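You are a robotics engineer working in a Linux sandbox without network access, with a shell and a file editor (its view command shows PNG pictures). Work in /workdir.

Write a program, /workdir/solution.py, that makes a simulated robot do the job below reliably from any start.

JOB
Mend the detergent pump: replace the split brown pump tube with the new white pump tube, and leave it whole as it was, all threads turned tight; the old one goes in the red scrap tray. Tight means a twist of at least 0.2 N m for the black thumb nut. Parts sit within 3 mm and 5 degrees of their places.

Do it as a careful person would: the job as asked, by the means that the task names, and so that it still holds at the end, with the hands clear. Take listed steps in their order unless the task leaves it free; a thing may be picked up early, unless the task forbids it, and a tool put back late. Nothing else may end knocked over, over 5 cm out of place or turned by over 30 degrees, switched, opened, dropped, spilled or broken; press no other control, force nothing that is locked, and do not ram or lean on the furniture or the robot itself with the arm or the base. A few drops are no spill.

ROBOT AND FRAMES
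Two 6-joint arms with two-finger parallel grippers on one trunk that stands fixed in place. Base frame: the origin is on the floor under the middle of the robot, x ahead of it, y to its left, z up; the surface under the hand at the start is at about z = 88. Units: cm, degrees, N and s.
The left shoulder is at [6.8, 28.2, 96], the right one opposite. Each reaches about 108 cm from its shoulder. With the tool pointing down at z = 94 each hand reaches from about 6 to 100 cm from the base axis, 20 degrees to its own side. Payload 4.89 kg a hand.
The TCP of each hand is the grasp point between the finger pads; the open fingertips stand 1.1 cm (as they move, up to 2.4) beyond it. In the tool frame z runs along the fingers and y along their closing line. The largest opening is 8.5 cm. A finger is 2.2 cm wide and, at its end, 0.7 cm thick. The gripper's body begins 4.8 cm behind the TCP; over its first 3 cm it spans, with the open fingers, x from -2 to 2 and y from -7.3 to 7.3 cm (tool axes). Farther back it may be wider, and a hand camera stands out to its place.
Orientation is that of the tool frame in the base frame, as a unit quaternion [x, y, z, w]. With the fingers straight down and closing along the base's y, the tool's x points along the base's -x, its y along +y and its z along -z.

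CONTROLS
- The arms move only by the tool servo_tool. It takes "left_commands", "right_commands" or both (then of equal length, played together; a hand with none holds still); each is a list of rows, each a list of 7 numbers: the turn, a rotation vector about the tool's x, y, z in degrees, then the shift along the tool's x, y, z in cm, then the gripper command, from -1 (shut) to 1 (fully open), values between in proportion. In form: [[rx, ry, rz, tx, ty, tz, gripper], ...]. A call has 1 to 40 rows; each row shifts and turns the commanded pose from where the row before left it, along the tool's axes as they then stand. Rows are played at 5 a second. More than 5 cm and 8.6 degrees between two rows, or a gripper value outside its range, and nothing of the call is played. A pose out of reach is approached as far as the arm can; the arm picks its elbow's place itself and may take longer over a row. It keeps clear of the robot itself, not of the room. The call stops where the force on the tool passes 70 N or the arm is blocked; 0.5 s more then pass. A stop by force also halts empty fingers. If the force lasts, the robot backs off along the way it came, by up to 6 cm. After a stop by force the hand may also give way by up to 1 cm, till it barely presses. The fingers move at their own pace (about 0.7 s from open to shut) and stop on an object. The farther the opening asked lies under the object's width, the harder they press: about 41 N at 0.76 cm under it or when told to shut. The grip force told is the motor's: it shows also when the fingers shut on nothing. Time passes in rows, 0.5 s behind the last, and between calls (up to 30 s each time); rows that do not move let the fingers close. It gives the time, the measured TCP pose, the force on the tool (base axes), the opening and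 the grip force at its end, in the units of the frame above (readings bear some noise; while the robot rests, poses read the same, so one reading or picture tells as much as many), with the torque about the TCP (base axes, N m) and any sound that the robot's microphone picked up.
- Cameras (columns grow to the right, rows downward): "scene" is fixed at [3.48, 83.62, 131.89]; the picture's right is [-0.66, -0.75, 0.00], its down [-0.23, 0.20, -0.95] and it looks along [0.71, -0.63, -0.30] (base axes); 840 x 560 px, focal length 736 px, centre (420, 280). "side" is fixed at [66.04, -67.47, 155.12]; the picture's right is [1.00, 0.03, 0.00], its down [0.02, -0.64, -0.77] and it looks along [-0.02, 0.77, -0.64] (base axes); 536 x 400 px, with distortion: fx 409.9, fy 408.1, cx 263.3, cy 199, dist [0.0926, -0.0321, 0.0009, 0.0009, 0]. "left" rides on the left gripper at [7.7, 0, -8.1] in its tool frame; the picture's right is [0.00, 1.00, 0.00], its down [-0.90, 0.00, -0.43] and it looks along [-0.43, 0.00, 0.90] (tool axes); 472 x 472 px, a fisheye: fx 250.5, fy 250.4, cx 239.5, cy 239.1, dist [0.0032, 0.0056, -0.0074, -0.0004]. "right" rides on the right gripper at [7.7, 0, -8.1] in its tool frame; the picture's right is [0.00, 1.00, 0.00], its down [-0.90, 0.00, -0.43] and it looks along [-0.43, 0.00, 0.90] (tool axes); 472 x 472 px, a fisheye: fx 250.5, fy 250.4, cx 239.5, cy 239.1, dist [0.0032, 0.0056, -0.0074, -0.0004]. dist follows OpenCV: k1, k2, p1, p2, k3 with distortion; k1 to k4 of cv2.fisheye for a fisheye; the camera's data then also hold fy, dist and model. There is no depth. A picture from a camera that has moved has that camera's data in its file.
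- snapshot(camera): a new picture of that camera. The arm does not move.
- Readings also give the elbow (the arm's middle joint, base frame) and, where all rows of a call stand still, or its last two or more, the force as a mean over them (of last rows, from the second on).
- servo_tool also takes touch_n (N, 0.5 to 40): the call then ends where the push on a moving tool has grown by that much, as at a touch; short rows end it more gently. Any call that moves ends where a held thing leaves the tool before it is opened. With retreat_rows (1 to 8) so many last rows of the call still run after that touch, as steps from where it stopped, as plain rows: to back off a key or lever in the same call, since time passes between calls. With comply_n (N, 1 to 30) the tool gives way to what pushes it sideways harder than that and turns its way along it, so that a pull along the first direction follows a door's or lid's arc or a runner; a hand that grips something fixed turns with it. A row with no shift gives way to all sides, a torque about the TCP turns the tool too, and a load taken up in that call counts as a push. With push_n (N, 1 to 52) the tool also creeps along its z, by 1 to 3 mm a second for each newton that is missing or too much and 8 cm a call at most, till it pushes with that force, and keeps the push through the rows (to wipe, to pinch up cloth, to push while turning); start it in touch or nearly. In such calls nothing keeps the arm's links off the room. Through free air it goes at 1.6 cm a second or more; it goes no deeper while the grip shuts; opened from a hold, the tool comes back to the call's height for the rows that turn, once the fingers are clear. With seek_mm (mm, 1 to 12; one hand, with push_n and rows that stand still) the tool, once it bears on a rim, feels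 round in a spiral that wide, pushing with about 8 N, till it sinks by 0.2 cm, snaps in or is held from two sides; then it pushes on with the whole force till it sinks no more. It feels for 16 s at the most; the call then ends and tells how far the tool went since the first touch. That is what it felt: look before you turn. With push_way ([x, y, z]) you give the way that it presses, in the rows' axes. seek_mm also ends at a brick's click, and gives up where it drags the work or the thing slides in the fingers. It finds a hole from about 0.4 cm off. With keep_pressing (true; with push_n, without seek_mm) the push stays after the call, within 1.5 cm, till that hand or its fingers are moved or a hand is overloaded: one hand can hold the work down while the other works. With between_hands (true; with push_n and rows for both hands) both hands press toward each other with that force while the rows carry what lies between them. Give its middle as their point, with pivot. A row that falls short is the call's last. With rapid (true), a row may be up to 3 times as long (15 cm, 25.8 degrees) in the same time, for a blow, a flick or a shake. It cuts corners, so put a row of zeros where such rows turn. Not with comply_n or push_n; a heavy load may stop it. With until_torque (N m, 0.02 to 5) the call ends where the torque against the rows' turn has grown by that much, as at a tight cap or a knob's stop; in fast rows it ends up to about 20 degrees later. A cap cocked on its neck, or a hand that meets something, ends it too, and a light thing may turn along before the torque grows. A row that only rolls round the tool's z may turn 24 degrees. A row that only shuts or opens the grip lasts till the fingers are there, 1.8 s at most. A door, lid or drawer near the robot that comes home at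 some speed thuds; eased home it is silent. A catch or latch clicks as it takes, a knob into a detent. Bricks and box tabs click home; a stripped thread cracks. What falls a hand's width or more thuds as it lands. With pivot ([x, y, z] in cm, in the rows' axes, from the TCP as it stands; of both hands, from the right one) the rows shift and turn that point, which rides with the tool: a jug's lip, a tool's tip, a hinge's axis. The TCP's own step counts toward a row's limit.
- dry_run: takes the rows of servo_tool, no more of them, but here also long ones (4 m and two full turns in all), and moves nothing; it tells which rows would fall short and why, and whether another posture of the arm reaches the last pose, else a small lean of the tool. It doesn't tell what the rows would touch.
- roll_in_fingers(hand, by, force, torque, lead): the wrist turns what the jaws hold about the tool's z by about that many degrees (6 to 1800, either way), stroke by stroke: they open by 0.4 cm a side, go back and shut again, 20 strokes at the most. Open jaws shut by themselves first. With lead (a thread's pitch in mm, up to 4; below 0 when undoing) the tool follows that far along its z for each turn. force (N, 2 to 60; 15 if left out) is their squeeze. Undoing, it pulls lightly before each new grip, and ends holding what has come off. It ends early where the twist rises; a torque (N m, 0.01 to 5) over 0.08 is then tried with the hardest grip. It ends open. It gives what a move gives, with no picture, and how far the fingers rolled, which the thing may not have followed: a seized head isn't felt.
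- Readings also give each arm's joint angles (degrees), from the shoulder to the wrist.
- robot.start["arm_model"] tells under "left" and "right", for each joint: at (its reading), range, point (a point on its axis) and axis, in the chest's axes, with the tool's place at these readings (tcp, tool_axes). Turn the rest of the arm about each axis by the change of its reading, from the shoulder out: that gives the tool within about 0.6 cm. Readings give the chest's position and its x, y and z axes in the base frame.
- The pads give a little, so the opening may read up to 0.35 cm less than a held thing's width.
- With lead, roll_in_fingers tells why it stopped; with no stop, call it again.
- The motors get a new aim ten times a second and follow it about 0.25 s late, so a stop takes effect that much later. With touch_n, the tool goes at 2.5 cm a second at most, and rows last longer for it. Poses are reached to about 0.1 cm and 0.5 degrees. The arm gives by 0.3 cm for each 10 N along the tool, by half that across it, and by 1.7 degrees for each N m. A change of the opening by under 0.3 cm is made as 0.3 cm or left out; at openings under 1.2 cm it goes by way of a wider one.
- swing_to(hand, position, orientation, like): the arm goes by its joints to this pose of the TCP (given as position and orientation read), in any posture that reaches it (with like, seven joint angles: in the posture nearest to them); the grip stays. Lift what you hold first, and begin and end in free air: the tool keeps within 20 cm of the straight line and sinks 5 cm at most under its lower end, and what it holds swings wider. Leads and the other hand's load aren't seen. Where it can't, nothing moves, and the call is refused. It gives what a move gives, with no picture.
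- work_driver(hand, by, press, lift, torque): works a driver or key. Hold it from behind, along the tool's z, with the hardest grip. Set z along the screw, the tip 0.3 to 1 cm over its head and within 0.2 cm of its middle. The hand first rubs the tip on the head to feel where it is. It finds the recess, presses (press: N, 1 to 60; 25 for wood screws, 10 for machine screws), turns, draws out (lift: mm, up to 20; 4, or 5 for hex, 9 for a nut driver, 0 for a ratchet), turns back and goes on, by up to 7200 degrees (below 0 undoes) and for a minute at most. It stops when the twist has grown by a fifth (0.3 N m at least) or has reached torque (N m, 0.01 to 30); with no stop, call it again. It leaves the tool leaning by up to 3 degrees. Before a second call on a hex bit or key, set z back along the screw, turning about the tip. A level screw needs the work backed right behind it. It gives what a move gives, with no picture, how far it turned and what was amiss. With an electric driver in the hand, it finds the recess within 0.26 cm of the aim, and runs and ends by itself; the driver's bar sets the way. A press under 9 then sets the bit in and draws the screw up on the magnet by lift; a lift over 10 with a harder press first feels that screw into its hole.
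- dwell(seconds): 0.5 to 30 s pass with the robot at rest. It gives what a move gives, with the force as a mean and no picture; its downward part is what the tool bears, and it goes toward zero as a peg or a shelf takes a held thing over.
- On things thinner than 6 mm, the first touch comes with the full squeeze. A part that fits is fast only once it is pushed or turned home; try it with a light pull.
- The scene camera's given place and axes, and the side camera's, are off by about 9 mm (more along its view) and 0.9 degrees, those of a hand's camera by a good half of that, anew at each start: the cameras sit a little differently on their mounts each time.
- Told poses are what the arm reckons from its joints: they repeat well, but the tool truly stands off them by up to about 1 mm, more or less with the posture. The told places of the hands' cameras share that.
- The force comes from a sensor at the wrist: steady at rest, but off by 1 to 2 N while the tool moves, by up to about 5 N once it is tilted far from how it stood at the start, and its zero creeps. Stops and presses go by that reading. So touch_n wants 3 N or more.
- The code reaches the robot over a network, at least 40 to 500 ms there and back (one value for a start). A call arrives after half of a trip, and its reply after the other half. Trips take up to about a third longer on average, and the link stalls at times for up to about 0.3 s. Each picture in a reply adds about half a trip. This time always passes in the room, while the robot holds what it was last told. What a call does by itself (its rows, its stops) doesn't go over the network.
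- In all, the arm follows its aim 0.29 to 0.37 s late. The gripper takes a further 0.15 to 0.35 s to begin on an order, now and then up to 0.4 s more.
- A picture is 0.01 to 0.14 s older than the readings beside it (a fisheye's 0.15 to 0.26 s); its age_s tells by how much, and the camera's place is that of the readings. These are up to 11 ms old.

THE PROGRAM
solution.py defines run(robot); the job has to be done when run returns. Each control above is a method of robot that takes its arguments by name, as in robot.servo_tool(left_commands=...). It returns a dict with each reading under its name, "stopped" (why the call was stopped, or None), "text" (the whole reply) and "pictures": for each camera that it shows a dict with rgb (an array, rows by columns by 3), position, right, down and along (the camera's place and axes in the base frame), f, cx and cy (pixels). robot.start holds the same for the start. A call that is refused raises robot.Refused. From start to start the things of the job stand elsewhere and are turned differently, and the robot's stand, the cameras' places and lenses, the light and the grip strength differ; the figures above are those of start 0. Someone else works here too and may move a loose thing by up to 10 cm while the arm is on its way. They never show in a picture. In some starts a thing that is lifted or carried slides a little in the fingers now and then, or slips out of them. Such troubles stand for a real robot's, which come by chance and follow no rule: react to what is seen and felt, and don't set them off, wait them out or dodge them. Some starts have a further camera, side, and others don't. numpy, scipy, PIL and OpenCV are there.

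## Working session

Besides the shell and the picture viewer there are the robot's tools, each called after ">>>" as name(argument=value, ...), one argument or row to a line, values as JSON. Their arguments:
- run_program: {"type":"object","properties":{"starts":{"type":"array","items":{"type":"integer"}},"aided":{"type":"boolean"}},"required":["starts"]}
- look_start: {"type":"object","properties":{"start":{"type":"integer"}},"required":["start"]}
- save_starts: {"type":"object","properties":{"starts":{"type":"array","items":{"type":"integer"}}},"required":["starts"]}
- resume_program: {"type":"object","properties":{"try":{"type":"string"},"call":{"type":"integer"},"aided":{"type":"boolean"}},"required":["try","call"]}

Start 0 reads:
clock: 0.0
left_position: [46.7, 31.02, 120.39]
left_orientation: [0.002, 1.0, 0.001, -0.001]
left_force: [0.0, 0.0, 0.0]
left_wrist_torque: [0.0, 0.0, 0.0]
left_opening: 8.52
left_grip_force: 0.0
left_joint angles: [-3.4, -11.7, 0.0, 91.4, 79.7, 90.1, -3.6]
left_elbow: [-2.51, 40.81, 137.6]
right_position: [46.76, -7.61, 114.38]
right_orientation: [0.0, 1.0, 0.0, 0.0]
right_force: [0.0, 0.0, 0.0]
right_wrist_torque: [0.0, 0.0, 0.0]
right_opening: 8.52
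right_grip_force: 0.0
right_joint angles: [25.6, 3.3, 0.0, 86.5, 89.8, 90.0, 25.6]
right_elbow: [7.92, -40.32, 138.4]
chest position: [0.0, 0.01, 96.0]
chest axes: [[1.0, 0.0, 0.0], [0.0, 1.0, 0.0], [0.0, 0.0, 1.0]]
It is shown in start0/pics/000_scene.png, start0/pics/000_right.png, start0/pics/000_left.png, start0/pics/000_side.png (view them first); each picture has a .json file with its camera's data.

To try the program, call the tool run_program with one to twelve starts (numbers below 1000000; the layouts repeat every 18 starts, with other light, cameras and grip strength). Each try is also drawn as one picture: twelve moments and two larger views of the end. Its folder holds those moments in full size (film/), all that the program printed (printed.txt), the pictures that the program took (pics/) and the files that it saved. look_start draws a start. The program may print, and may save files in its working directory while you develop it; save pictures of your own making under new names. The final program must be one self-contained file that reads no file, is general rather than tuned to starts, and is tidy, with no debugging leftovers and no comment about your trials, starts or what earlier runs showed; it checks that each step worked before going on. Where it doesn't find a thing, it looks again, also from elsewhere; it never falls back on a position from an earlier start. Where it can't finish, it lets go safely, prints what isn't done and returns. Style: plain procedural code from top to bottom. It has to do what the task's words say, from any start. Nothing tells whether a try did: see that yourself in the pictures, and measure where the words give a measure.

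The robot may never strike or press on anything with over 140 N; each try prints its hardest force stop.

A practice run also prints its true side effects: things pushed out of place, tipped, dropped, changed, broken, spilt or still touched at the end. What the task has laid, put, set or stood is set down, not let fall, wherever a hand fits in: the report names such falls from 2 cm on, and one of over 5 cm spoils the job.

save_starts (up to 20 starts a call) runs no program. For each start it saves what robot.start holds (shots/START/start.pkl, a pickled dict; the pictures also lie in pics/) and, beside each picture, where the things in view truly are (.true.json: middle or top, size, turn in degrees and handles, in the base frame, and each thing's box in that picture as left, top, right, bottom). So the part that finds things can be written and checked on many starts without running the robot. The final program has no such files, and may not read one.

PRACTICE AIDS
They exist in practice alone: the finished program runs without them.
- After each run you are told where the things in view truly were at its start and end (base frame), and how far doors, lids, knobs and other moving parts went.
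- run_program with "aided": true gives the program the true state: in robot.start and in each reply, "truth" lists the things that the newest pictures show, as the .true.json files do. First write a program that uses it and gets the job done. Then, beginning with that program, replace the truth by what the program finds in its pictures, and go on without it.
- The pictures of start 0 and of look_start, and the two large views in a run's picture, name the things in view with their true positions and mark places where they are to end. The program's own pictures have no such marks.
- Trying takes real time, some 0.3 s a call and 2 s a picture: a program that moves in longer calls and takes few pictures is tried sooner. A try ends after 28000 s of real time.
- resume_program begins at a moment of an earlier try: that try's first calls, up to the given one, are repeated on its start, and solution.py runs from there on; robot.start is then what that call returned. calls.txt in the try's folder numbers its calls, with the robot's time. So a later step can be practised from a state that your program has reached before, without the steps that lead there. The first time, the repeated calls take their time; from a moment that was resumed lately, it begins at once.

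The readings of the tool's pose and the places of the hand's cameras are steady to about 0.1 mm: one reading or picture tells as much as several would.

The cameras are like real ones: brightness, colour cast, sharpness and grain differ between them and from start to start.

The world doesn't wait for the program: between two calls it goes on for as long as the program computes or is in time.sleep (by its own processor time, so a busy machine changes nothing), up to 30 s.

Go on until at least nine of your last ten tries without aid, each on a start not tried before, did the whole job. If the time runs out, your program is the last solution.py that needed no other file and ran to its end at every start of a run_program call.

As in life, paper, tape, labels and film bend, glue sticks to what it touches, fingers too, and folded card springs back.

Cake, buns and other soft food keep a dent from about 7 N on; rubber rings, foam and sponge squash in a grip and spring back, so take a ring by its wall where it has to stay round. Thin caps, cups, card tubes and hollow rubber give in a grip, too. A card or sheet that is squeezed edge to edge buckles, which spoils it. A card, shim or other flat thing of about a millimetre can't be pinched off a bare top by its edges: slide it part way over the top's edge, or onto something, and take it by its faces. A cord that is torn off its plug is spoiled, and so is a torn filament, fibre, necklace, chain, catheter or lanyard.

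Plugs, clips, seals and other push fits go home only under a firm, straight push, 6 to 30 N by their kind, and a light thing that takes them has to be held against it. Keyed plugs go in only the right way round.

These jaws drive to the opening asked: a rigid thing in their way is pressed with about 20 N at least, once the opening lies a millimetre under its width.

```bash
cd /workdir; ls -laR . | head -50; for f in start0/pics/*.json; do echo $f; cat $f; echo; done
```

```text
.:
total 16
drwxr-xr-x  4 agent agent 4096 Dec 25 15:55 .
drwxr-xr-x 22 root  root  4096 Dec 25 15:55 ..
drwxr-xr-x  2 agent agent 4096 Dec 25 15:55 pics
drwxr-xr-x  3 agent agent 4096 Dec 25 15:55 start0

./pics:
total 8
drwxr-xr-x 2 agent agent 4096 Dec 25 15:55 .
drwxr-xr-x 4 agent agent 4096 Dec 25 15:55 ..

./start0:
total 12
drwxr-xr-x 3 agent agent 4096 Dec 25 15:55 .
drwxr-xr-x 4 agent agent 4096 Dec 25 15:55 ..
drwxr-xr-x 2 agent agent 4096 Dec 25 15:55 pics

./start0/pics:
total 1648
drwxr-xr-x 2 agent agent   4096 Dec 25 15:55 .
drwxr-xr-x 3 agent agent   4096 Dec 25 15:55 ..
-rw-r--r-- 1 agent agent    270 Jan  1  1970 000_left.json
-rw-r--r-- 1 agent agent 319530 Jan  1  1970 000_left.png
-rw-r--r-- 1 agent agent    270 Jan  1  1970 000_right.json
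-rw-r--r-- 1 agent agent 330805 Jan  1  1970 000_right.png
-rw-r--r-- 1 agent agent    195 Jan  1  1970 000_scene.json
-rw-r--r-- 1 agent agent 651261 Jan  1  1970 000_scene.png
-rw-r--r-- 1 agent agent    274 Jan  1  1970 000_side.json
-rw-r--r-- 1 agent agent 354465 Jan  1  1970 000_side.png
start0/pics/000_left.json
{"position": [38.92, 30.99, 128.59], "right": [0.0025, 1.0, 0.0018], "down": [0.9031, -0.0032, 0.4293], "along": [0.4293, 0.0006, -0.9031], "f": 250.5, "cx": 239.5, "cy": 239.1, "fy": 250.4, "dist": [0.0032, 0.0056, -0.0074, -0.0004], "model": "fisheye", "age_s": 0.156}
start0/pics/000_right.json
{"position": [39.13, -7.61, 122.51], "right": [-0.0006, 1.0, 0.0003], "down": [0.9025, 0.0005, 0.4308], "along": [0.4308, 0.0005, -0.9025], "f": 250.5, "cx": 239.5, "cy": 239.1, "fy": 250.4, "dist": [0.0032, 0.0056, -0.0074, -0.0004], "model": "fisheye", "age_s": 0.219}
start0/pics/000_scene.json
{"position": [3.48, 83.62, 131.89], "right": [-0.6614, -0.7501, 0.0], "down": [-0.2267, 0.1999, -0.9532], "along": [0.715, -0.6304, -0.3023], "f": 736.0, "cx": 420.0, "cy": 280.0, "age_s": 0.123}
start0/pics/000_side.json
{"position": [66.04, -67.47, 155.12], "right": [0.9995, 0.0317, 0.0], "down": [0.0202, -0.6392, -0.7688], "along": [-0.0243, 0.7684, -0.6395], "f": 409.9, "cx": 263.3, "cy": 199.0, "fy": 408.1, "dist": [0.0926, -0.0321, 0.0009, 0.0009, 0], "model": "radial", "age_s": 0.106}
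```

View /workdir/start0/pics/000_scene.png

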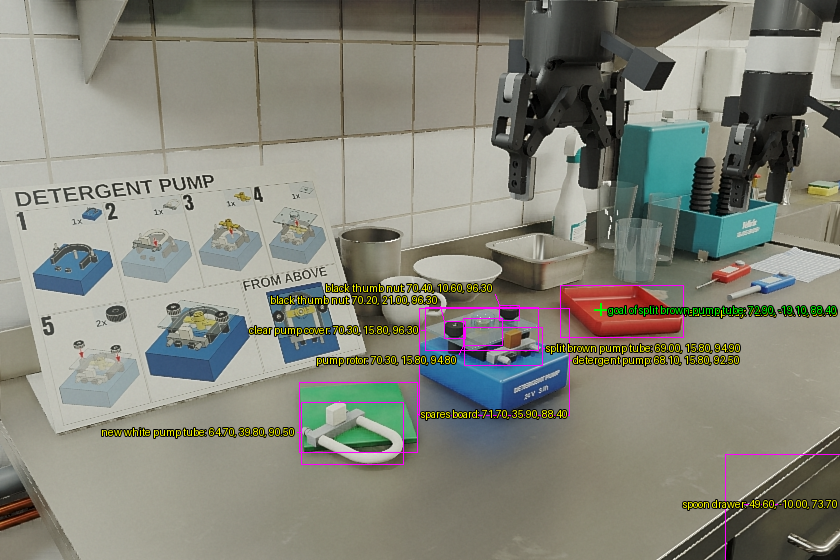

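View /workdir/start0/pics/000_right.png

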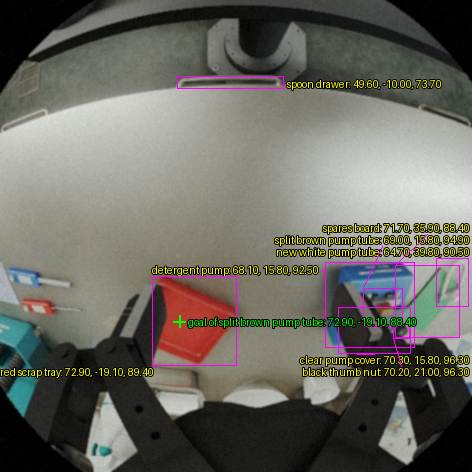

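View /workdir/start0/pics/000_left.png

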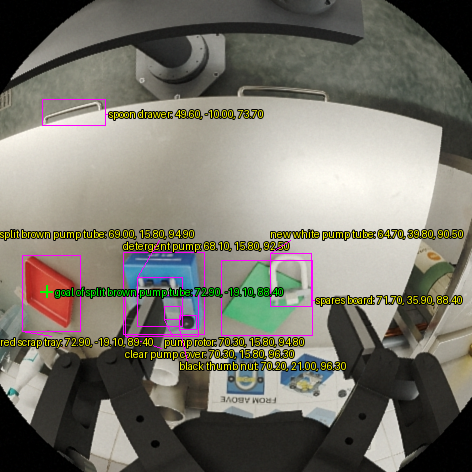

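View /workdir/start0/pics/000_side.png

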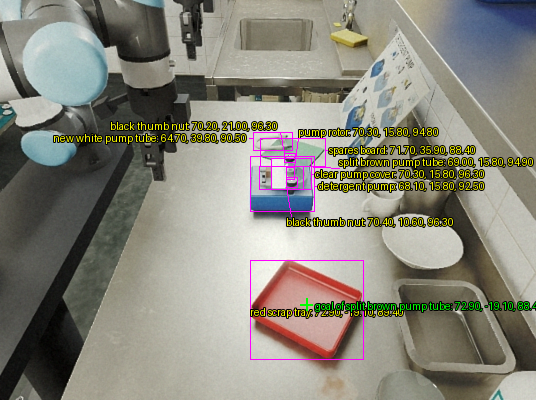

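>>> save_starts(
  starts=[0,1,2,3,4,5,6,7,8,9,10,11,12,13,14,15,16,17],
)

```text
shots/0: start.pkl, pics/000_scene.true.json, pics/000_right.true.json, pics/000_left.true.json, pics/000_side.true.json
shots/1: start.pkl, pics/000_scene.true.json, pics/000_right.true.json, pics/000_left.true.json, pics/000_side.true.json
shots/2: start.pkl, pics/000_scene.true.json, pics/000_right.true.json, pics/000_left.true.json, pics/000_side.true.json
shots/3: start.pkl, pics/000_scene.true.json, pics/000_right.true.json, pics/000_left.true.json, pics/000_side.true.json
shots/4: start.pkl, pics/000_scene.true.json, pics/000_right.true.json, pics/000_left.true.json, pics/000_side.true.json
shots/5: start.pkl, pics/000_scene.true.json, pics/000_right.true.json, pics/000_left.true.json, pics/000_side.true.json
shots/6: start.pkl, pics/000_scene.true.json, pics/000_right.true.json, pics/000_left.true.json, pics/000_side.true.json
shots/7: start.pkl, pics/000_scene.true.json, pics/000_right.true.json, pics/000_left.true.json, pics/000_side.true.json
shots/8: start.pkl, pics/000_scene.true.json, pics/000_right.true.json, pics/000_left.true.json, pics/000_side.true.json
shots/9: start.pkl, pics/000_scene.true.json, pics/000_right.true.json, pics/000_left.true.json, pics/000_side.true.json
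shots/10: start.pkl, pics/000_scene.true.json, pics/000_right.true.json, pics/000_left.true.json, pics/000_side.true.json
shots/11: start.pkl, pics/000_scene.true.json, pics/000_right.true.json, pics/000_left.true.json, pics/000_side.true.json
shots/12: start.pkl, pics/000_scene.true.json, pics/000_right.true.json, pics/000_left.true.json, pics/000_side.true.json
shots/13: start.pkl, pics/000_scene.true.json, pics/000_right.true.json, pics/000_left.true.json, pics/000_side.true.json
shots/14: start.pkl, pics/000_scene.true.json, pics/000_right.true.json, pics/000_left.true.json, pics/000_side.true.json
shots/15: start.pkl, pics/000_scene.true.json, pics/000_right.true.json, pics/000_left.true.json, pics/000_side.true.json
shots/16: start.pkl, pics/000_scene.true.json, pics/000_right.true.json, pics/000_left.true.json, pics/000_side.true.json
shots/17: start.pkl, pics/000_scene.true.json, pics/000_right.true.json, pics/000_left.true.json, pics/000_side.true.json
```

```bash
cd /workdir; ls; ls shots/0 shots/0/*; nproc; free -g; python3 -c "import cv2, scipy, numpy; print(cv2.__version__, scipy.__version__, numpy.__version__)"; pip list 2>/dev/null
```

```text
pics
shots
start0
shots/0/start.pkl

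shots/0:
pics
start.pkl

shots/0/pics:
000_left.json
000_left.png
000_left.true.json
000_right.json
000_right.png
000_right.true.json
000_scene.json
000_scene.png
000_scene.true.json
000_side.json
000_side.png
000_side.true.json
2
               total        used        free      shared  buff/cache   available
Mem:               3           0           3           0           0           3
Swap:              0           0           0
4.12.0 1.16.1 2.3.5
```

```bash
cd /workdir; cat shots/0/pics/000_scene.true.json; echo; python3 -c "
import pickle
s=pickle.load(open('shots/0/start.pkl','rb'))
for k,v in s.items():
    if k=='pictures':
        for c,p in v.items(): print(c,{a:(b if a!='rgb' else b.shape) for a,b in p.items()})
    else: print(k,repr(v))
"; python3 -c "
import pkgutil
print([m.name for m in pkgutil.iter_modules() if not m.name.startswith('_')])"
```

```text
{"time_s": 0.0, "things": [{"name": "detergent pump", "centre": [68.1, 15.8, 92.5], "size": [13.2, 15.6, 9.0], "yaw": -89.0, "tilt": 0, "foot_top_z": [88.0, 97.0], "box": [419, 308, 569, 415]}, {"name": "new white pump tube", "centre": [64.7, 39.8, 90.5], "size": [8.0, 9.6, 3.4], "yaw": 101.0, "tilt": 0, "foot_top_z": [88.8, 92.2], "box": [301, 402, 403, 464]}, {"name": "pump rotor", "centre": [70.3, 15.8, 94.8], "size": [6.6, 1.9, 3.2], "yaw": -89.0, "tilt": 0, "foot_top_z": [93.2, 96.4], "box": [463, 318, 502, 345]}, {"name": "clear pump cover", "centre": [70.3, 15.8, 96.3], "size": [12.8, 9.2, 2.2], "yaw": -89.0, "tilt": 0, "foot_top_z": [95.2, 97.4], "box": [425, 307, 538, 350]}, {"name": "black thumb nut", "centre": [70.2, 21.0, 96.3], "size": [2.7, 2.7, 1.5], "yaw": -89.0, "tilt": 0, "foot_top_z": [95.6, 97.1], "box": [444, 321, 465, 338]}, {"name": "black thumb nut", "centre": [70.4, 10.6, 96.3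], "size": [2.7, 2.7, 1.5], "yaw": -89.0, "tilt": 0, "foot_top_z": [95.6, 97.1], "box": [499, 305, 519, 320]}, {"name": "split brown pump tube", "centre": [69.0, 15.8, 94.9], "size": [8.0, 9.6, 3.4], "yaw": -89.0, "tilt": 0, "foot_top_z": [93.2, 96.6], "box": [464, 327, 542, 365]}, {"name": "red scrap tray", "top": [72.9, -19.1, 88.4], "size": [13.8, 15.8], "yaw": -120.0}, {"name": "red scrap tray", "centre": [72.9, -19.1, 89.4], "size": [15.0, 17.0, 2.8], "yaw": -120.0, "tilt": 0, "foot_top_z": [88.0, 90.8], "box": [560, 285, 683, 337]}, {"name": "spoon drawer", "centre": [49.6, -10.0, 73.7], "handles": [[29.7, -10.0, 75.8]], "moves": "slides", "axis": [-1.0, 0.0, 0.0], "now": 0.0, "shut_open": [0.0, 36.8], "box": [725, 454, 840, 560]}, {"name": "spares board", "centre": [71.7, 35.9, 88.4], "size": [13.0, 15.0, 0.8], "yaw": -119.0, "tilt": 0, "foot_top_z": [88.0, 88.8], "box": [299, 382, 417, 452]}]}
stopped None
text 'clock: 0.0\nleft_position: [46.7, 31.02, 120.39]\nleft_orientation: [0.002, 1.0, 0.001, -0.001]\nleft_force: [0.0, 0.0, 0.0]\nleft_wrist_torque: [0.0, 0.0, 0.0]\nleft_opening: 8.52\nleft_grip_force: 0.0\nleft_joint angles: [-3.4, -11.7, 0.0, 91.4, 79.7, 90.1, -3.6]\nleft_elbow: [-2.51, 40.81, 137.6]\nright_position: [46.76, -7.61, 114.38]\nright_orientation: [0.0, 1.0, 0.0, 0.0]\nright_force: [0.0, 0.0, 0.0]\nright_wrist_torque: [0.0, 0.0, 0.0]\nright_opening: 8.52\nright_grip_force: 0.0\nright_joint angles: [25.6, 3.3, 0.0, 86.5, 89.8, 90.0, 25.6]\nright_elbow: [7.92, -40.32, 138.4]\nchest position: [0.0, 0.01, 96.0]\nchest axes: [[1.0, 0.0, 0.0], [0.0, 1.0, 0.0], [0.0, 0.0, 1.0]]'
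clock 0.0
left_position [46.7, 31.02, 120.39]
left_orientation [0.002, 1.0, 0.001, -0.001]
left_force [0.0, 0.0, 0.0]
left_wrist_torque [0.0, 0.0, 0.0]
left_opening 8.52
left_grip_force 0.0
left_joint angles [-3.4, -11.7, 0.0, 91.4, 79.7, 90.1, -3.6]
left_elbow [-2.51, 40.81, 137.6]
right_position [46.76, -7.61, 114.38]
right_orientation [0.0, 1.0, 0.0, 0.0]
right_force [0.0, 0.0, 0.0]
right_wrist_torque [0.0, 0.0, 0.0]
right_opening 8.52
right_grip_force 0.0
right_joint angles [25.6, 3.3, 0.0, 86.5, 89.8, 90.0, 25.6]
right_elbow [7.92, -40.32, 138.4]
chest position [0.0, 0.01, 96.0]
chest axes [[1.0, 0.0, 0.0], [0.0, 1.0, 0.0], [0.0, 0.0, 1.0]]
scene {'position': array([  3.48,  83.62, 131.89]), 'right': array([-0.6614, -0.7501,  0.    ]), 'down': array([-0.2267,  0.1999, -0.9532]), 'along': array([ 0.715 , -0.6304, -0.3023]), 'f': 736.0, 'cx': 420.0, 'cy': 280.0, 'age_s': 0.123, 'rgb': (560, 840, 3)}
right {'position': array([ 39.13,  -7.61, 122.51]), 'right': array([-6.e-04,  1.e+00,  3.e-04]), 'down': array([9.025e-01, 5.000e-04, 4.308e-01]), 'along': array([ 4.308e-01,  5.000e-04, -9.025e-01]), 'f': 250.5, 'cx': 239.5, 'cy': 239.1, 'fy': 250.4, 'dist': array([ 0.0032,  0.0056, -0.0074, -0.0004]), 'model': 'fisheye', 'age_s': 0.219, 'rgb': (472, 472, 3)}
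left {'position': array([ 38.92,  30.99, 128.59]), 'right': array([0.0025, 1.    , 0.0018]), 'down': array([ 0.9031, -0.0032,  0.4293]), 'along': array([ 4.293e-01,  6.000e-04, -9.031e-01]), 'f': 250.5, 'cx': 239.5, 'cy': 239.1, 'fy': 250.4, 'dist': array([ 0.0032,  0.0056, -0.0074, -0.0004]), 'model': 'fisheye', 'age_s': 0.156, 'rgb': (472, 472, 3)}
side {'position': array([ 66.04, -67.47, 155.12]), 'right': array([0.9995, 0.0317, 0.    ]), 'down': array([ 0.0202, -0.6392, -0.7688]), 'along': array([-0.0243,  0.7684, -0.6395]), 'f': 409.9, 'cx': 263.3, 'cy': 199.0, 'fy': 408.1, 'dist': array([ 0.0926, -0.0321,  0.0009,  0.0009,  0.    ]), 'model': 'radial', 'age_s': 0.106, 'rgb': (400, 536, 3)}
arm_model {'left': {'at': [-3.4, -11.68, 0.0, 91.44, 79.7, 90.1, -3.57], 'range': [[-170.0, 170.0], [-95.0, 112.0], [0.0, 0.0], [2.0, 164.0], [-66.0, 273.0], [-170.0, 170.0], [-175.0, 175.0]], 'point': [[6.0, 42.0, 0.0], [6.82, 28.22, 0.0], [6.82, 28.22, 0.0], [-2.55, 40.79, 41.62], [35.96, 43.08, 48.59], [36.71, 30.4, 48.59], [46.68, 31.01, 38.58]], 'axis': [[0.0, 0.0, -1.0], [-0.0593, 0.9982, 0.0], [0.0, 0.0, 0.0], [-0.0593, 0.9982, 0.0], [0.0593, -0.9982, 0.0], [0.9982, 0.0593, -0.0011], [0.0012, -0.0016, 1.0]], 'slides': [False, False, False, False, False, False, False], 'tcp': [46.67, 31.03, 24.37], 'tool_axes': [[-1.0, 0.0029, 0.0012], [0.0029, 1.0, 0.0016], [-0.0012, 0.0016, -1.0]]}, 'right': {'at': [25.61, 3.29, 0.0, 86.49, 89.81, 90.04, 25.59], 'range': [[-170.0, 170.0], [-95.0, 112.0], [0.0, 0.0], [2.0, 164.0], [-66.0, 273.0], [-170.0, 170.0], [-175.0, 175.0]], 'point': [[6.0, -42.0, 0.0], [0.03, -29.56, 0.0], [0.03, -29.56, 0.0], [7.9, -40.32, 42.43], [43.24, -23.37, 42.58], [37.75, -11.92, 42.58], [46.78, -7.6, 32.59]], 'axis': [[0.0, 0.0, 1.0], [-0.4323, 0.9017, 0.0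], [0.0, 0.0, 0.0], [-0.4323, 0.9017, 0.0], [0.4323, -0.9017, 0.0], [-0.9017, -0.4323, -0.0005], [0.0007, -0.0004, -1.0]], 'slides': [False, False, False, False, False, False, False], 'tcp': [46.79, -7.61, 18.38], 'tool_axes': [[-1.0, -0.0005, -0.0007], [-0.0004, 1.0, -0.0004], [0.0007, -0.0004, -1.0]]}}
['cv2', 'robot_link', 'abc', 'antigravity', 'argparse', 'ast', 'asyncio', 'base64', 'bdb', 'bisect', 'bz2', 'cProfile', 'calendar', 'cmd', 'code', 'codecs', 'codeop', 'collections', 'colorsys', 'compileall', 'concurrent', 'configparser', 'contextlib', 'contextvars', 'copy', 'copyreg', 'csv', 'ctypes', 'curses', 'dataclasses', 'datetime', 'dbm', 'decimal', 'difflib', 'dis', 'doctest', 'email', 'encodings', 'ensurepip', 'enum', 'filecmp', 'fileinput', 'fnmatch', 'fractions', 'ftplib', 'functools', 'genericpath', 'getopt', 'getpass', 'gettext', 'glob', 'graphlib', 'gzip', 'hashlib', 'heapq', 'hmac', 'html', 'http', 'idlelib', 'imaplib', 'importlib', 'inspect', 'io', 'ipaddress', 'json', 'keyword', 'linecache', 'locale', 'logging', 'lzma', 'mailbox', 'mimetypes', 'modulefinder', 'multiprocessing', 'netrc', 'ntpath', 'nturl2path', 'numbers', 'opcode', 'operator', 'optparse', 'os', 'pathlib', 'pdb', 'pickle', 'pickletools', 'pkgutil', 'platform', 'plistlib', 'poplib', 'posixpath', 'pprint', 'profile', 'pstats', 'pty', 'py_compile', 'pyclbr', 'pydoc', 'pydoc_data', 'queue', 'quopri', 'random', 're', 'reprlib', 'rlcompleter', 'runpy', 'sched', 'secrets', 'selectors', 'shelve', 'shlex', 'shutil', 'signal', 'site', 'smtplib', 'socket', 'socketserver', 'sqlite3', 'sre_compile', 'sre_constants', 'sre_parse', 'ssl', 'stat', 'statistics', 'string', 'stringprep', 'struct', 'subprocess', 'symtable', 'sysconfig', 'tabnanny', 'tarfile', 'tempfile', 'test', 'textwrap', 'this', 'threading',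 'timeit', 'tkinter', 'token', 'tokenize', 'tomllib', 'trace', 'traceback', 'tracemalloc', 'tty', 'turtle', 'turtledemo', 'types', 'typing', 'unittest', 'urllib', 'uuid', 'venv', 'warnings', 'wave', 'weakref', 'webbrowser', 'wsgiref', 'xml', 'xmlrpc', 'zipapp', 'zipfile', 'zipimport', 'zoneinfo', 'array', 'binascii', 'cmath', 'fcntl', 'grp', 'math', 'mmap', 'pyexpat', 'readline', 'resource', 'select', 'syslog', 'termios', 'unicodedata', 'xxlimited', 'xxlimited_35', 'xxsubtype', 'zlib', 'OpenGL', 'PIL', 'absl', 'etils', 'fsspec', 'glfw', 'importlib_resources', 'mujoco', 'numpy', 'scipy', 'typing_extensions', 'zipp']
```

View /workdir/shots/0/pics/000_scene.png

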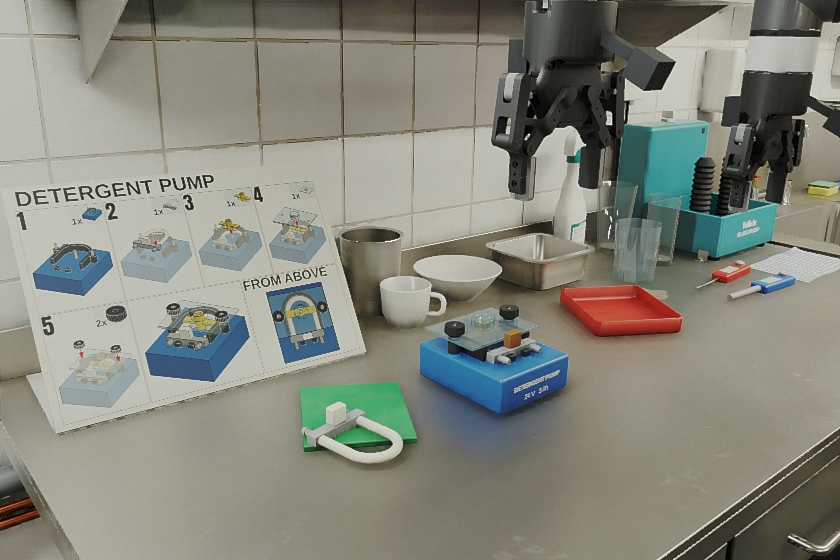

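```bash
cd /workdir; cat > tools_ov.py <<'E'
import json,pickle,numpy as np,cv2,glob
for s in range(18):
    st=pickle.load(open(f'shots/{s}/start.pkl','rb'))
    th={}
    for f in glob.glob(f'shots/{s}/pics/*.true.json'):
        for t in json.load(open(f))['things']:
            if 'centre' in t: th[(t['name'],tuple(t['centre']))]=t
    print('== start',s,list(st['pictures']),st['left_position'],st['right_position'],st['left_orientation'],st['right_orientation'],st['chest position'],st['pictures']['scene']['position'])
    for k,t in sorted(th.items()):
        print('   ',t['name'],t['centre'],t.get('size'),t.get('yaw'),t.get('tilt'),t.get('foot_top_z'))
E
python3 tools_ov.py
python3 - <<'E'
import cv2,numpy as np
for k in range(3):
    ims=[cv2.imread(f'/workdir/shots/{s}/pics/000_scene.png') for s in range(6*k,6*k+6)]
    ims=[cv2.resize(i,(840,560)) for i in ims]
    cv2.imwrite(f'/workdir/pics/ov{k}.png',np.vstack([np.hstack(ims[i:i+2]) for i in (0,2,4)]))
E
```

```text
== start 0 ['scene', 'right', 'left', 'side'] [46.7, 31.02, 120.39] [46.76, -7.61, 114.38] [0.002, 1.0, 0.001, -0.001] [0.0, 1.0, 0.0, 0.0] [0.0, 0.01, 96.0] [  3.48  83.62 131.89]
    black thumb nut [70.2, 21.0, 96.3] [2.7, 2.7, 1.5] -89.0 0 [95.6, 97.1]
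    black thumb nut [70.4, 10.6, 96.3] [2.7, 2.7, 1.5] -89.0 0 [95.6, 97.1]
    clear pump cover [70.3, 15.8, 96.3] [12.8, 9.2, 2.2] -89.0 0 [95.2, 97.4]
    detergent pump [68.1, 15.8, 92.5] [13.2, 15.6, 9.0] -89.0 0 [88.0, 97.0]
    new white pump tube [64.7, 39.8, 90.5] [8.0, 9.6, 3.4] 101.0 0 [88.8, 92.2]
    pump rotor [70.3, 15.8, 94.8] [6.6, 1.9, 3.2] -89.0 0 [93.2, 96.4]
    red scrap tray [72.9, -19.1, 89.4] [15.0, 17.0, 2.8] -120.0 0 [88.0, 90.8]
    spares board [71.7, 35.9, 88.4] [13.0, 15.0, 0.8] -119.0 0 [88.0, 88.8]
    split brown pump tube [69.0, 15.8, 94.9] [8.0, 9.6, 3.4] -89.0 0 [93.2, 96.6]
    spoon drawer [49.6, -10.0, 73.7] None None None None
== start 1 ['scene', 'right', 'left', 'side'] [48.67, 27.8, 120.0] [52.61, -19.35, 115.46] [0.001, 1.0, -0.001, 0.0] [0.0, 1.0, 0.0, 0.0] [0.01, 0.01, 96.0] [ 15.02  92.74 124.11]
    black thumb nut [81.1, 14.3, 96.3] [2.7, 2.7, 1.5] -69.0 0 [95.6, 97.1]
    black thumb nut [84.8, 4.6, 96.3] [2.7, 2.7, 1.5] -69.0 0 [95.6, 97.1]
    clear pump cover [83.0, 9.5, 96.3] [12.8, 9.2, 2.2] -69.0 0 [95.2, 97.4]
    detergent pump [80.9, 8.7, 92.5] [13.2, 15.6, 9.0] -69.0 0 [88.0, 97.0]
    new white pump tube [85.7, 32.2, 90.5] [8.0, 9.6, 3.4] 101.0 0 [88.8, 92.2]
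    pump rotor [83.0, 9.5, 94.8] [6.6, 1.9, 3.2] -69.0 0 [93.2, 96.4]
    red scrap tray [75.7, -26.8, 89.4] [15.0, 17.0, 2.8] -116.0 0 [88.0, 90.8]
    split brown pump tube [81.7, 9.0, 94.9] [8.0, 9.6, 3.4] -69.0 0 [93.2, 96.6]
    spoon drawer [59.6, -10.0, 73.7] None None None None
== start 2 ['scene', 'right', 'left', 'side'] [58.58, 48.15, 117.4] [45.66, -13.09, 120.84] [0.0, 1.0, 0.0, 0.0] [0.002, 1.0, 0.001, 0.001] [0.0, -0.02, 96.0] [ 65.67 113.4  136.5 ]
    black thumb nut [77.7, 17.8, 96.3] [2.7, 2.7, 1.5] -132.0 0 [95.6, 97.1]
    black thumb nut [84.7, 25.6, 96.3] [2.7, 2.7, 1.5] -132.0 0 [95.6, 97.1]
    clear pump cover [81.2, 21.7, 96.3] [12.8, 9.2, 2.2] -132.0 0 [95.2, 97.4]
    detergent pump [79.6, 23.2, 92.5] [13.2, 15.6, 9.0] -132.0 0 [88.0, 97.0]
    fork drawer [59.6, 44.3, 73.7] None None None None
    new white pump tube [77.4, 46.1, 90.5] [8.0, 9.6, 3.4] -47.0 0 [88.8, 92.2]
    pump rotor [81.2, 21.7, 94.8] [6.6, 1.9, 3.2] -132.0 0 [93.2, 96.4]
    red scrap tray [75.6, -13.9, 89.4] [15.0, 17.0, 2.8] -106.0 0 [88.0, 90.8]
    spares board [81.2, 44.2, 88.4] [13.0, 15.0, 0.8] -105.0 0 [88.0, 88.8]
    split brown pump tube [80.2, 22.6, 94.9] [8.0, 9.6, 3.4] -132.0 0 [93.2, 96.6]
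== start 3 ['scene', 'right', 'left', 'side'] [52.67, 19.27, 119.16] [53.95, -15.13, 114.59] [0.0, 1.0, 0.0, 0.0] [0.0, 1.0, -0.001, 0.0] [-0.01, 0.0, 96.0] [ 54.16 142.24 144.  ]
    black thumb nut [80.7, 1.1, 96.3] [2.7, 2.7, 1.5] -126.0 0 [95.6, 97.1]
    black thumb nut [86.8, 9.5, 96.3] [2.7, 2.7, 1.5] -126.0 0 [95.6, 97.1]
    clear pump cover [83.8, 5.3, 96.3] [12.8, 9.2, 2.2] -126.0 0 [95.2, 97.4]
    detergent pump [82.0, 6.6, 92.5] [13.2, 15.6, 9.0] -126.0 0 [88.0, 97.0]
    new white pump tube [74.5, 54.6, 90.2] [8.0, 9.6, 3.4] -33.0 7 [87.7, 92.6]
    pump rotor [83.8, 5.3, 94.8] [6.6, 1.9, 3.2] -126.0 0 [93.2, 96.4]
    red scrap tray [73.9, -18.3, 89.4] [15.0, 17.0, 2.8] -82.0 0 [88.0, 90.8]
    split brown pump tube [82.7, 6.1, 94.9] [8.0, 9.6, 3.4] -126.0 0 [93.2, 96.6]
    spoon drawer [59.6, -5.0, 73.7] None None None None
== start 4 ['scene', 'right', 'left', 'side'] [46.52, 40.05, 119.53] [46.46, -9.47, 120.8] [0.001, 1.0, 0.0, -0.001] [0.0, 1.0, 0.0, 0.0] [-0.01, -0.0, 96.0] [ 32.42 107.5  141.91]
    black thumb nut [75.4, 20.9, 96.3] [2.7, 2.7, 1.5] -102.0 0 [95.6, 97.1]
    black thumb nut [77.5, 31.0, 96.3] [2.7, 2.7, 1.5] -102.0 0 [95.6, 97.1]
    clear pump cover [76.4, 26.0, 96.3] [12.8, 9.2, 2.2] -102.0 0 [95.2, 97.4]
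    detergent pump [74.3, 26.4, 92.5] [13.2, 15.6, 9.0] -102.0 0 [88.0, 97.0]
    new white pump tube [81.7, 50.0, 90.4] [8.0, 9.6, 3.4] 171.0 8 [88.0, 92.8]
    pump rotor [76.4, 26.0, 94.8] [6.6, 1.9, 3.2] -102.0 0 [93.2, 96.4]
    red scrap tray [74.4, -7.4, 89.4] [15.0, 17.0, 2.8] -66.0 0 [88.0, 90.8]
    spares board [73.7, 47.9, 88.4] [13.0, 15.0, 0.8] -79.0 0 [88.0, 88.8]
    split brown pump tube [75.1, 26.2, 94.9] [8.0, 9.6, 3.4] -102.0 0 [93.2, 96.6]
== start 5 ['scene', 'right', 'left', 'side'] [47.47, 29.83, 124.57] [44.1, -17.47, 124.38] [0.0, 1.0, 0.0, 0.0] [0.001, 1.0, 0.0, 0.0] [-0.0, -0.02, 95.99] [ 15.21 101.1  125.83]
    black thumb nut [60.4, 16.1, 96.3] [2.7, 2.7, 1.5] -70.0 0 [95.6, 97.1]
    black thumb nut [64.0, 6.4, 96.3] [2.7, 2.7, 1.5] -70.0 0 [95.6, 97.1]
    clear pump cover [62.2, 11.2, 96.3] [12.8, 9.2, 2.2] -70.0 0 [95.2, 97.4]
    detergent pump [60.2, 10.5, 92.5] [13.2, 15.6, 9.0] -70.0 0 [88.0, 97.0]
    new white pump tube [62.1, 35.6, 90.5] [8.0, 9.6, 3.4] 138.0 0 [88.8, 92.2]
    pump rotor [62.2, 11.2, 94.8] [6.6, 1.9, 3.2] -70.0 0 [93.2, 96.4]
    red scrap tray [60.0, -22.5, 89.4] [15.0, 17.0, 2.8] -112.0 0 [88.0, 90.8]
    spares board [64.8, 41.1, 88.4] [13.0, 15.0, 0.8] -88.0 0 [88.0, 88.8]
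    split brown pump tube [61.0, 10.8, 94.9] [8.0, 9.6, 3.4] -70.0 0 [93.2, 96.6]
== start 6 ['scene', 'right', 'left', 'side'] [51.55, 22.28, 117.95] [48.55, -28.04, 114.8] [0.0, 1.0, 0.0, 0.001] [0.0, 1.0, 0.0, 0.001] [-0.0, -0.0, 96.0] [  3.03 119.12 132.53]
    black thumb nut [77.0, -4.3, 96.3] [2.7, 2.7, 1.5] -118.0 0 [95.6, 97.1]
    black thumb nut [81.9, 4.9, 96.3] [2.7, 2.7, 1.5] -118.0 0 [95.6, 97.1]
    clear pump cover [79.5, 0.3, 96.3] [12.8, 9.2, 2.2] -118.0 0 [95.2, 97.4]
    detergent pump [77.5, 1.3, 92.5] [13.2, 15.6, 9.0] -118.0 0 [88.0, 97.0]
    fork drawer [54.6, 29.3, 73.7] None None None None
    new white pump tube [74.7, 26.6, 90.5] [8.0, 9.6, 3.4] 56.0 9 [88.0, 93.1]
    pump rotor [79.5, 0.3, 94.8] [6.6, 1.9, 3.2] -118.0 0 [93.2, 96.4]
    red scrap tray [69.1, -38.3, 89.4] [15.0, 17.0, 2.8] -58.0 0 [88.0, 90.8]
    spares board [68.2, 29.8, 88.4] [13.0, 15.0, 0.8] -84.0 0 [88.0, 88.8]
    split brown pump tube [78.3, 0.9, 94.9] [8.0, 9.6, 3.4] -118.0 0 [93.2, 96.6]
    spoon drawer [54.6, -20.0, 73.7] None None None None
== start 7 ['scene', 'right', 'left', 'side'] [48.64, 39.92, 122.61] [38.72, -2.96, 121.69] [0.0, 1.0, 0.0, 0.0] [0.0, 1.0, 0.0, 0.0] [0.01, -0.0, 96.02] [ 56.31 117.   130.41]
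    black thumb nut [59.9, 30.0, 96.3] [2.7, 2.7, 1.5] -33.0 0 [95.6, 97.1]
    black thumb nut [68.6, 24.4, 96.3] [2.7, 2.7, 1.5] -33.0 0 [95.6, 97.1]
    clear pump cover [64.3, 27.2, 96.3] [12.8, 9.2, 2.2] -33.0 0 [95.2, 97.4]
    detergent pump [63.1, 25.4, 92.5] [13.2, 15.6, 9.0] -33.0 0 [88.0, 97.0]
    new white pump tube [67.5, 43.0, 90.2] [8.0, 9.6, 3.4] 96.0 8 [87.7, 92.7]
    pump rotor [64.3, 27.2, 94.8] [6.6, 1.9, 3.2] -33.0 0 [93.2, 96.4]
    spares board [72.5, 50.7, 88.4] [13.0, 15.0, 0.8] -84.0 0 [88.0, 88.8]
    split brown pump tube [63.5, 26.1, 94.9] [8.0, 9.6, 3.4] -33.0 0 [93.2, 96.6]
== start 8 ['scene', 'right', 'left', 'side'] [46.38, 31.48, 115.25] [38.45, -5.07, 119.96] [0.0, 1.0, 0.0, 0.0] [-0.001, 1.0, 0.001, 0.001] [0.01, -0.0, 96.02] [ 39.62 -64.01 146.83]
    black thumb nut [79.7, 32.4, 96.3] [2.7, 2.7, 1.5] -67.0 0 [95.6, 97.1]
    black thumb nut [83.7, 22.8, 96.3] [2.7, 2.7, 1.5] -67.0 0 [95.6, 97.1]
    clear pump cover [81.7, 27.6, 96.3] [12.8, 9.2, 2.2] -67.0 0 [95.2, 97.4]
    detergent pump [79.7, 26.8, 92.5] [13.2, 15.6, 9.0] -67.0 0 [88.0, 97.0]
    new white pump tube [81.7, 47.5, 90.5] [8.0, 9.6, 3.4] 173.0 0 [88.8, 92.2]
    pump rotor [81.7, 27.6, 94.8] [6.6, 1.9, 3.2] -67.0 0 [93.2, 96.4]
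    split brown pump tube [80.5, 27.1, 94.9] [8.0, 9.6, 3.4] -67.0 0 [93.2, 96.6]
== start 9 ['scene', 'right', 'left', 'side'] [50.47, 24.41, 121.39] [49.09, -27.06, 119.98] [0.0, 1.0, 0.0, 0.0] [0.0, 1.0, 0.0, 0.0] [-0.0, 0.02, 96.01] [ 59.52 101.77 126.83]
    black thumb nut [69.8, 9.2, 96.3] [2.7, 2.7, 1.5] -31.0 0 [95.6, 97.1]
    black thumb nut [78.7, 3.9, 96.3] [2.7, 2.7, 1.5] -31.0 0 [95.6, 97.1]
    clear pump cover [74.2, 6.5, 96.3] [12.8, 9.2, 2.2] -31.0 0 [95.2, 97.4]
    detergent pump [73.1, 4.6, 92.5] [13.2, 15.6, 9.0] -31.0 0 [88.0, 97.0]
    new white pump tube [81.8, 34.9, 90.2] [8.0, 9.6, 3.4] -64.0 7 [87.7, 92.6]
    pump rotor [74.2, 6.5, 94.8] [6.6, 1.9, 3.2] -31.0 0 [93.2, 96.4]
    red scrap tray [77.0, -34.3, 89.4] [15.0, 17.0, 2.8] -124.0 0 [88.0, 90.8]
    spares board [75.1, 26.1, 88.4] [13.0, 15.0, 0.8] -91.0 0 [88.0, 88.8]
    split brown pump tube [73.6, 5.4, 94.9] [8.0, 9.6, 3.4] -31.0 0 [93.2, 96.6]
== start 10 ['scene', 'right', 'left', 'side'] [45.47, 32.72, 119.9] [46.3, -10.34, 119.46] [0.002, 1.0, 0.0, 0.001] [0.0, 1.0, 0.0, 0.0] [-0.0, 0.0, 96.01] [  0.53  87.13 136.38]
    black thumb nut [61.0, 22.0, 96.3] [2.7, 2.7, 1.5] -43.0 0 [95.6, 97.1]
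    black thumb nut [68.7, 15.0, 96.3] [2.7, 2.7, 1.5] -43.0 0 [95.6, 97.1]
    clear pump cover [64.9, 18.5, 96.3] [12.8, 9.2, 2.2] -43.0 0 [95.2, 97.4]
    detergent pump [63.4, 16.9, 92.5] [13.2, 15.6, 9.0] -43.0 0 [88.0, 97.0]
    new white pump tube [71.3, 44.1, 90.5] [8.0, 9.6, 3.4] -37.0 0 [88.8, 92.2]
    pump rotor [64.9, 18.5, 94.8] [6.6, 1.9, 3.2] -43.0 0 [93.2, 96.4]
    red scrap tray [68.1, -15.0, 89.4] [15.0, 17.0, 2.8] -107.0 0 [88.0, 90.8]
    spares board [71.5, 48.3, 88.4] [13.0, 15.0, 0.8] -71.0 0 [88.0, 88.8]
    split brown pump tube [64.0, 17.5, 94.9] [8.0, 9.6, 3.4] -43.0 0 [93.2, 96.6]
== start 11 ['scene', 'right', 'left', 'side'] [47.9, 29.11, 121.71] [51.4, -22.31, 120.42] [0.0, 1.0, 0.0, 0.0] [0.0, 1.0, 0.0, 0.0] [-0.01, 0.01, 96.01] [ 35.79  95.65 146.12]
    black thumb nut [64.4, 5.1, 96.3] [2.7, 2.7, 1.5] -140.0 0 [95.6, 97.1]
    black thumb nut [72.4, 11.7, 96.3] [2.7, 2.7, 1.5] -140.0 0 [95.6, 97.1]
    clear pump cover [68.4, 8.4, 96.3] [12.8, 9.2, 2.2] -140.0 0 [95.2, 97.4]
    detergent pump [67.0, 10.1, 92.5] [13.2, 15.6, 9.0] -140.0 0 [88.0, 97.0]
    new white pump tube [70.4, 37.6, 90.5] [8.0, 9.6, 3.4] 121.0 0 [88.8, 92.2]
    pump rotor [68.4, 8.4, 94.8] [6.6, 1.9, 3.2] -140.0 0 [93.2, 96.4]
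    red scrap tray [77.4, -21.7, 89.4] [15.0, 17.0, 2.8] -75.0 0 [88.0, 90.8]
    spares board [75.6, 33.7, 88.4] [13.0, 15.0, 0.8] -104.0 0 [88.0, 88.8]
    split brown pump tube [67.5, 9.4, 94.9] [8.0, 9.6, 3.4] -140.0 0 [93.2, 96.6]
== start 12 ['scene', 'right', 'left', 'side'] [42.61, 36.45, 124.36] [46.8, -7.8, 114.81] [0.0, 1.0, 0.0, 0.0] [0.0, 1.0, 0.0, 0.001] [-0.02, 0.01, 95.99] [ 28.34 -67.92 134.5 ]
    black thumb nut [75.8, 27.8, 96.3] [2.7, 2.7, 1.5] -89.0 0 [95.6, 97.1]
    black thumb nut [75.9, 17.4, 96.3] [2.7, 2.7, 1.5] -89.0 0 [95.6, 97.1]
    clear pump cover [75.8, 22.6, 96.3] [12.8, 9.2, 2.2] -89.0 0 [95.2, 97.4]
    detergent pump [73.6, 22.6, 92.5] [13.2, 15.6, 9.0] -89.0 0 [88.0, 97.0]
    new white pump tube [75.7, 40.6, 90.5] [8.0, 9.6, 3.4] 130.0 0 [88.8, 92.2]
    pump rotor [75.8, 22.6, 94.8] [6.6, 1.9, 3.2] -89.0 0 [93.2, 96.4]
    red scrap tray [81.1, -19.4, 89.4] [15.0, 17.0, 2.8] -105.0 0 [88.0, 90.8]
    split brown pump tube [74.5, 22.6, 94.9] [8.0, 9.6, 3.4] -89.0 0 [93.2, 96.6]
    spoon drawer [59.6, -10.0, 73.7] None None None None
== start 13 ['scene', 'right', 'left', 'side'] [49.68, 26.05, 118.48] [54.23, -14.04, 114.12] [0.0, 1.0, 0.001, 0.0] [0.0, 1.0, 0.0, 0.0] [0.0, -0.01, 96.0] [ 59.61 100.55 145.38]
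    black thumb nut [79.5, 24.8, 96.3] [2.7, 2.7, 1.5] -62.0 0 [95.6, 97.1]
    black thumb nut [84.4, 15.7, 96.3] [2.7, 2.7, 1.5] -62.0 0 [95.6, 97.1]
    clear pump cover [81.9, 20.2, 96.3] [12.8, 9.2, 2.2] -62.0 0 [95.2, 97.4]
    detergent pump [80.0, 19.2, 92.5] [13.2, 15.6, 9.0] -62.0 0 [88.0, 97.0]
    new white pump tube [75.1, 36.5, 90.5] [8.0, 9.6, 3.4] 170.0 0 [88.8, 92.2]
    pump rotor [81.9, 20.2, 94.8] [6.6, 1.9, 3.2] -62.0 0 [93.2, 96.4]
    red scrap tray [74.4, -26.4, 89.4] [15.0, 17.0, 2.8] -95.0 0 [88.0, 90.8]
    split brown pump tube [80.8, 19.6, 94.9] [8.0, 9.6, 3.4] -62.0 0 [93.2, 96.6]
    spoon drawer [59.6, -10.0, 73.7] None None None None
== start 14 ['scene', 'right', 'left', 'side'] [51.52, 22.25, 119.73] [52.39, -19.89, 119.09] [0.0, 1.0, 0.0, 0.001] [0.0, 1.0, 0.0, 0.0] [0.0, -0.01, 95.98] [  2.18  85.29 136.61]
    black thumb nut [67.8, 15.3, 96.3] [2.7, 2.7, 1.5] -60.0 0 [95.6, 97.1]
    black thumb nut [73.1, 6.3, 96.3] [2.7, 2.7, 1.5] -60.0 0 [95.6, 97.1]
    clear pump cover [70.5, 10.8, 96.3] [12.8, 9.2, 2.2] -60.0 0 [95.2, 97.4]
    detergent pump [68.6, 9.7, 92.5] [13.2, 15.6, 9.0] -60.0 0 [88.0, 97.0]
    new white pump tube [85.9, 35.6, 89.7] [8.0, 9.6, 3.4] -114.0 0 [88.0, 91.4]
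    pump rotor [70.5, 10.8, 94.8] [6.6, 1.9, 3.2] -60.0 0 [93.2, 96.4]
    red scrap tray [72.7, -17.2, 89.4] [15.0, 17.0, 2.8] -83.0 0 [88.0, 90.8]
    spares board [69.8, 40.3, 88.4] [13.0, 15.0, 0.8] -127.0 0 [88.0, 88.8]
    split brown pump tube [69.3, 10.1, 94.9] [8.0, 9.6, 3.4] -60.0 0 [93.2, 96.6]
== start 15 ['scene', 'right', 'left', 'side'] [60.25, 35.04, 117.52] [46.05, -11.28, 120.68] [0.0, 1.0, 0.0, 0.0] [0.0, 1.0, 0.0, 0.0] [-0.0, -0.0, 95.99] [ 22.23 -64.09 133.99]
    black thumb nut [69.7, 20.6, 96.3] [2.7, 2.7, 1.5] -69.0 0 [95.6, 97.1]
    black thumb nut [73.4, 10.9, 96.3] [2.7, 2.7, 1.5] -69.0 0 [95.6, 97.1]
    clear pump cover [71.6, 15.8, 96.3] [12.8, 9.2, 2.2] -69.0 0 [95.2, 97.4]
    detergent pump [69.5, 15.0, 92.5] [13.2, 15.6, 9.0] -69.0 0 [88.0, 97.0]
    fork drawer [59.6, 44.3, 73.7] None None None None
    new white pump tube [72.2, 49.8, 90.3] [8.0, 9.6, 3.4] 123.0 7 [88.0, 92.7]
    pump rotor [71.6, 15.8, 94.8] [6.6, 1.9, 3.2] -69.0 0 [93.2, 96.4]
    spares board [77.2, 43.3, 88.4] [13.0, 15.0, 0.8] -80.0 0 [88.0, 88.8]
    split brown pump tube [70.3, 15.3, 94.9] [8.0, 9.6, 3.4] -69.0 0 [93.2, 96.6]
== start 16 ['scene', 'right', 'left', 'side'] [42.4, 21.29, 124.66] [45.9, -12.07, 120.43] [0.001, 1.0, 0.001, -0.001] [0.0, 1.0, 0.0, 0.001] [-0.02, 0.02, 96.0] [ 22.14 -75.1  140.63]
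    black thumb nut [76.2, 7.0, 96.3] [2.7, 2.7, 1.5] -122.0 0 [95.6, 97.1]
    black thumb nut [81.7, 15.8, 96.3] [2.7, 2.7, 1.5] -122.0 0 [95.6, 97.1]
    clear pump cover [79.0, 11.4, 96.3] [12.8, 9.2, 2.2] -122.0 0 [95.2, 97.4]
    detergent pump [77.1, 12.6, 92.5] [13.2, 15.6, 9.0] -122.0 0 [88.0, 97.0]
    new white pump tube [70.5, 30.2, 90.5] [8.0, 9.6, 3.4] -176.0 0 [88.8, 92.2]
    pump rotor [79.0, 11.4, 94.8] [6.6, 1.9, 3.2] -122.0 0 [93.2, 96.4]
    red scrap tray [68.0, -32.3, 89.4] [15.0, 17.0, 2.8] -100.0 0 [88.0, 90.8]
    split brown pump tube [77.8, 12.1, 94.9] [8.0, 9.6, 3.4] -122.0 0 [93.2, 96.6]
== start 17 ['scene', 'right', 'left', 'side'] [52.37, 20.01, 116.68] [49.47, -26.41, 116.41] [0.0, 1.0, 0.0, 0.0] [0.001, 1.0, 0.001, 0.0] [0.0, 0.01, 96.01] [ -1.67 119.31 149.53]
    beaker [80.0, -46.0, 93.5] [9.0, 9.0, 11.0] -90.0 0 [88.0, 99.0]
    black thumb nut [62.8, 2.9, 96.3] [2.7, 2.7, 1.5] -65.0 0 [95.6, 97.1]
    black thumb nut [67.2, -6.5, 96.3] [2.7, 2.7, 1.5] -65.0 0 [95.6, 97.1]
    clear pump cover [65.0, -1.8, 96.3] [12.8, 9.2, 2.2] -65.0 0 [95.2, 97.4]
    detergent pump [63.0, -2.8, 92.5] [13.2, 15.6, 9.0] -65.0 0 [88.0, 97.0]
    new white pump tube [70.3, 31.5, 90.3] [8.0, 9.6, 3.4] -21.0 7 [88.0, 92.6]
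    pump rotor [65.0, -1.8, 94.8] [6.6, 1.9, 3.2] -65.0 0 [93.2, 96.4]
    red scrap tray [61.9, -25.4, 89.4] [15.0, 17.0, 2.8] -59.0 0 [88.0, 90.8]
    spares board [63.9, 35.7, 88.4] [13.0, 15.0, 0.8] -76.0 0 [88.0, 88.8]
    split brown pump tube [63.8, -2.4, 94.9] [8.0, 9.6, 3.4] -65.0 0 [93.2, 96.6]
    spoon drawer [44.6, -15.0, 73.7] None None None None
```

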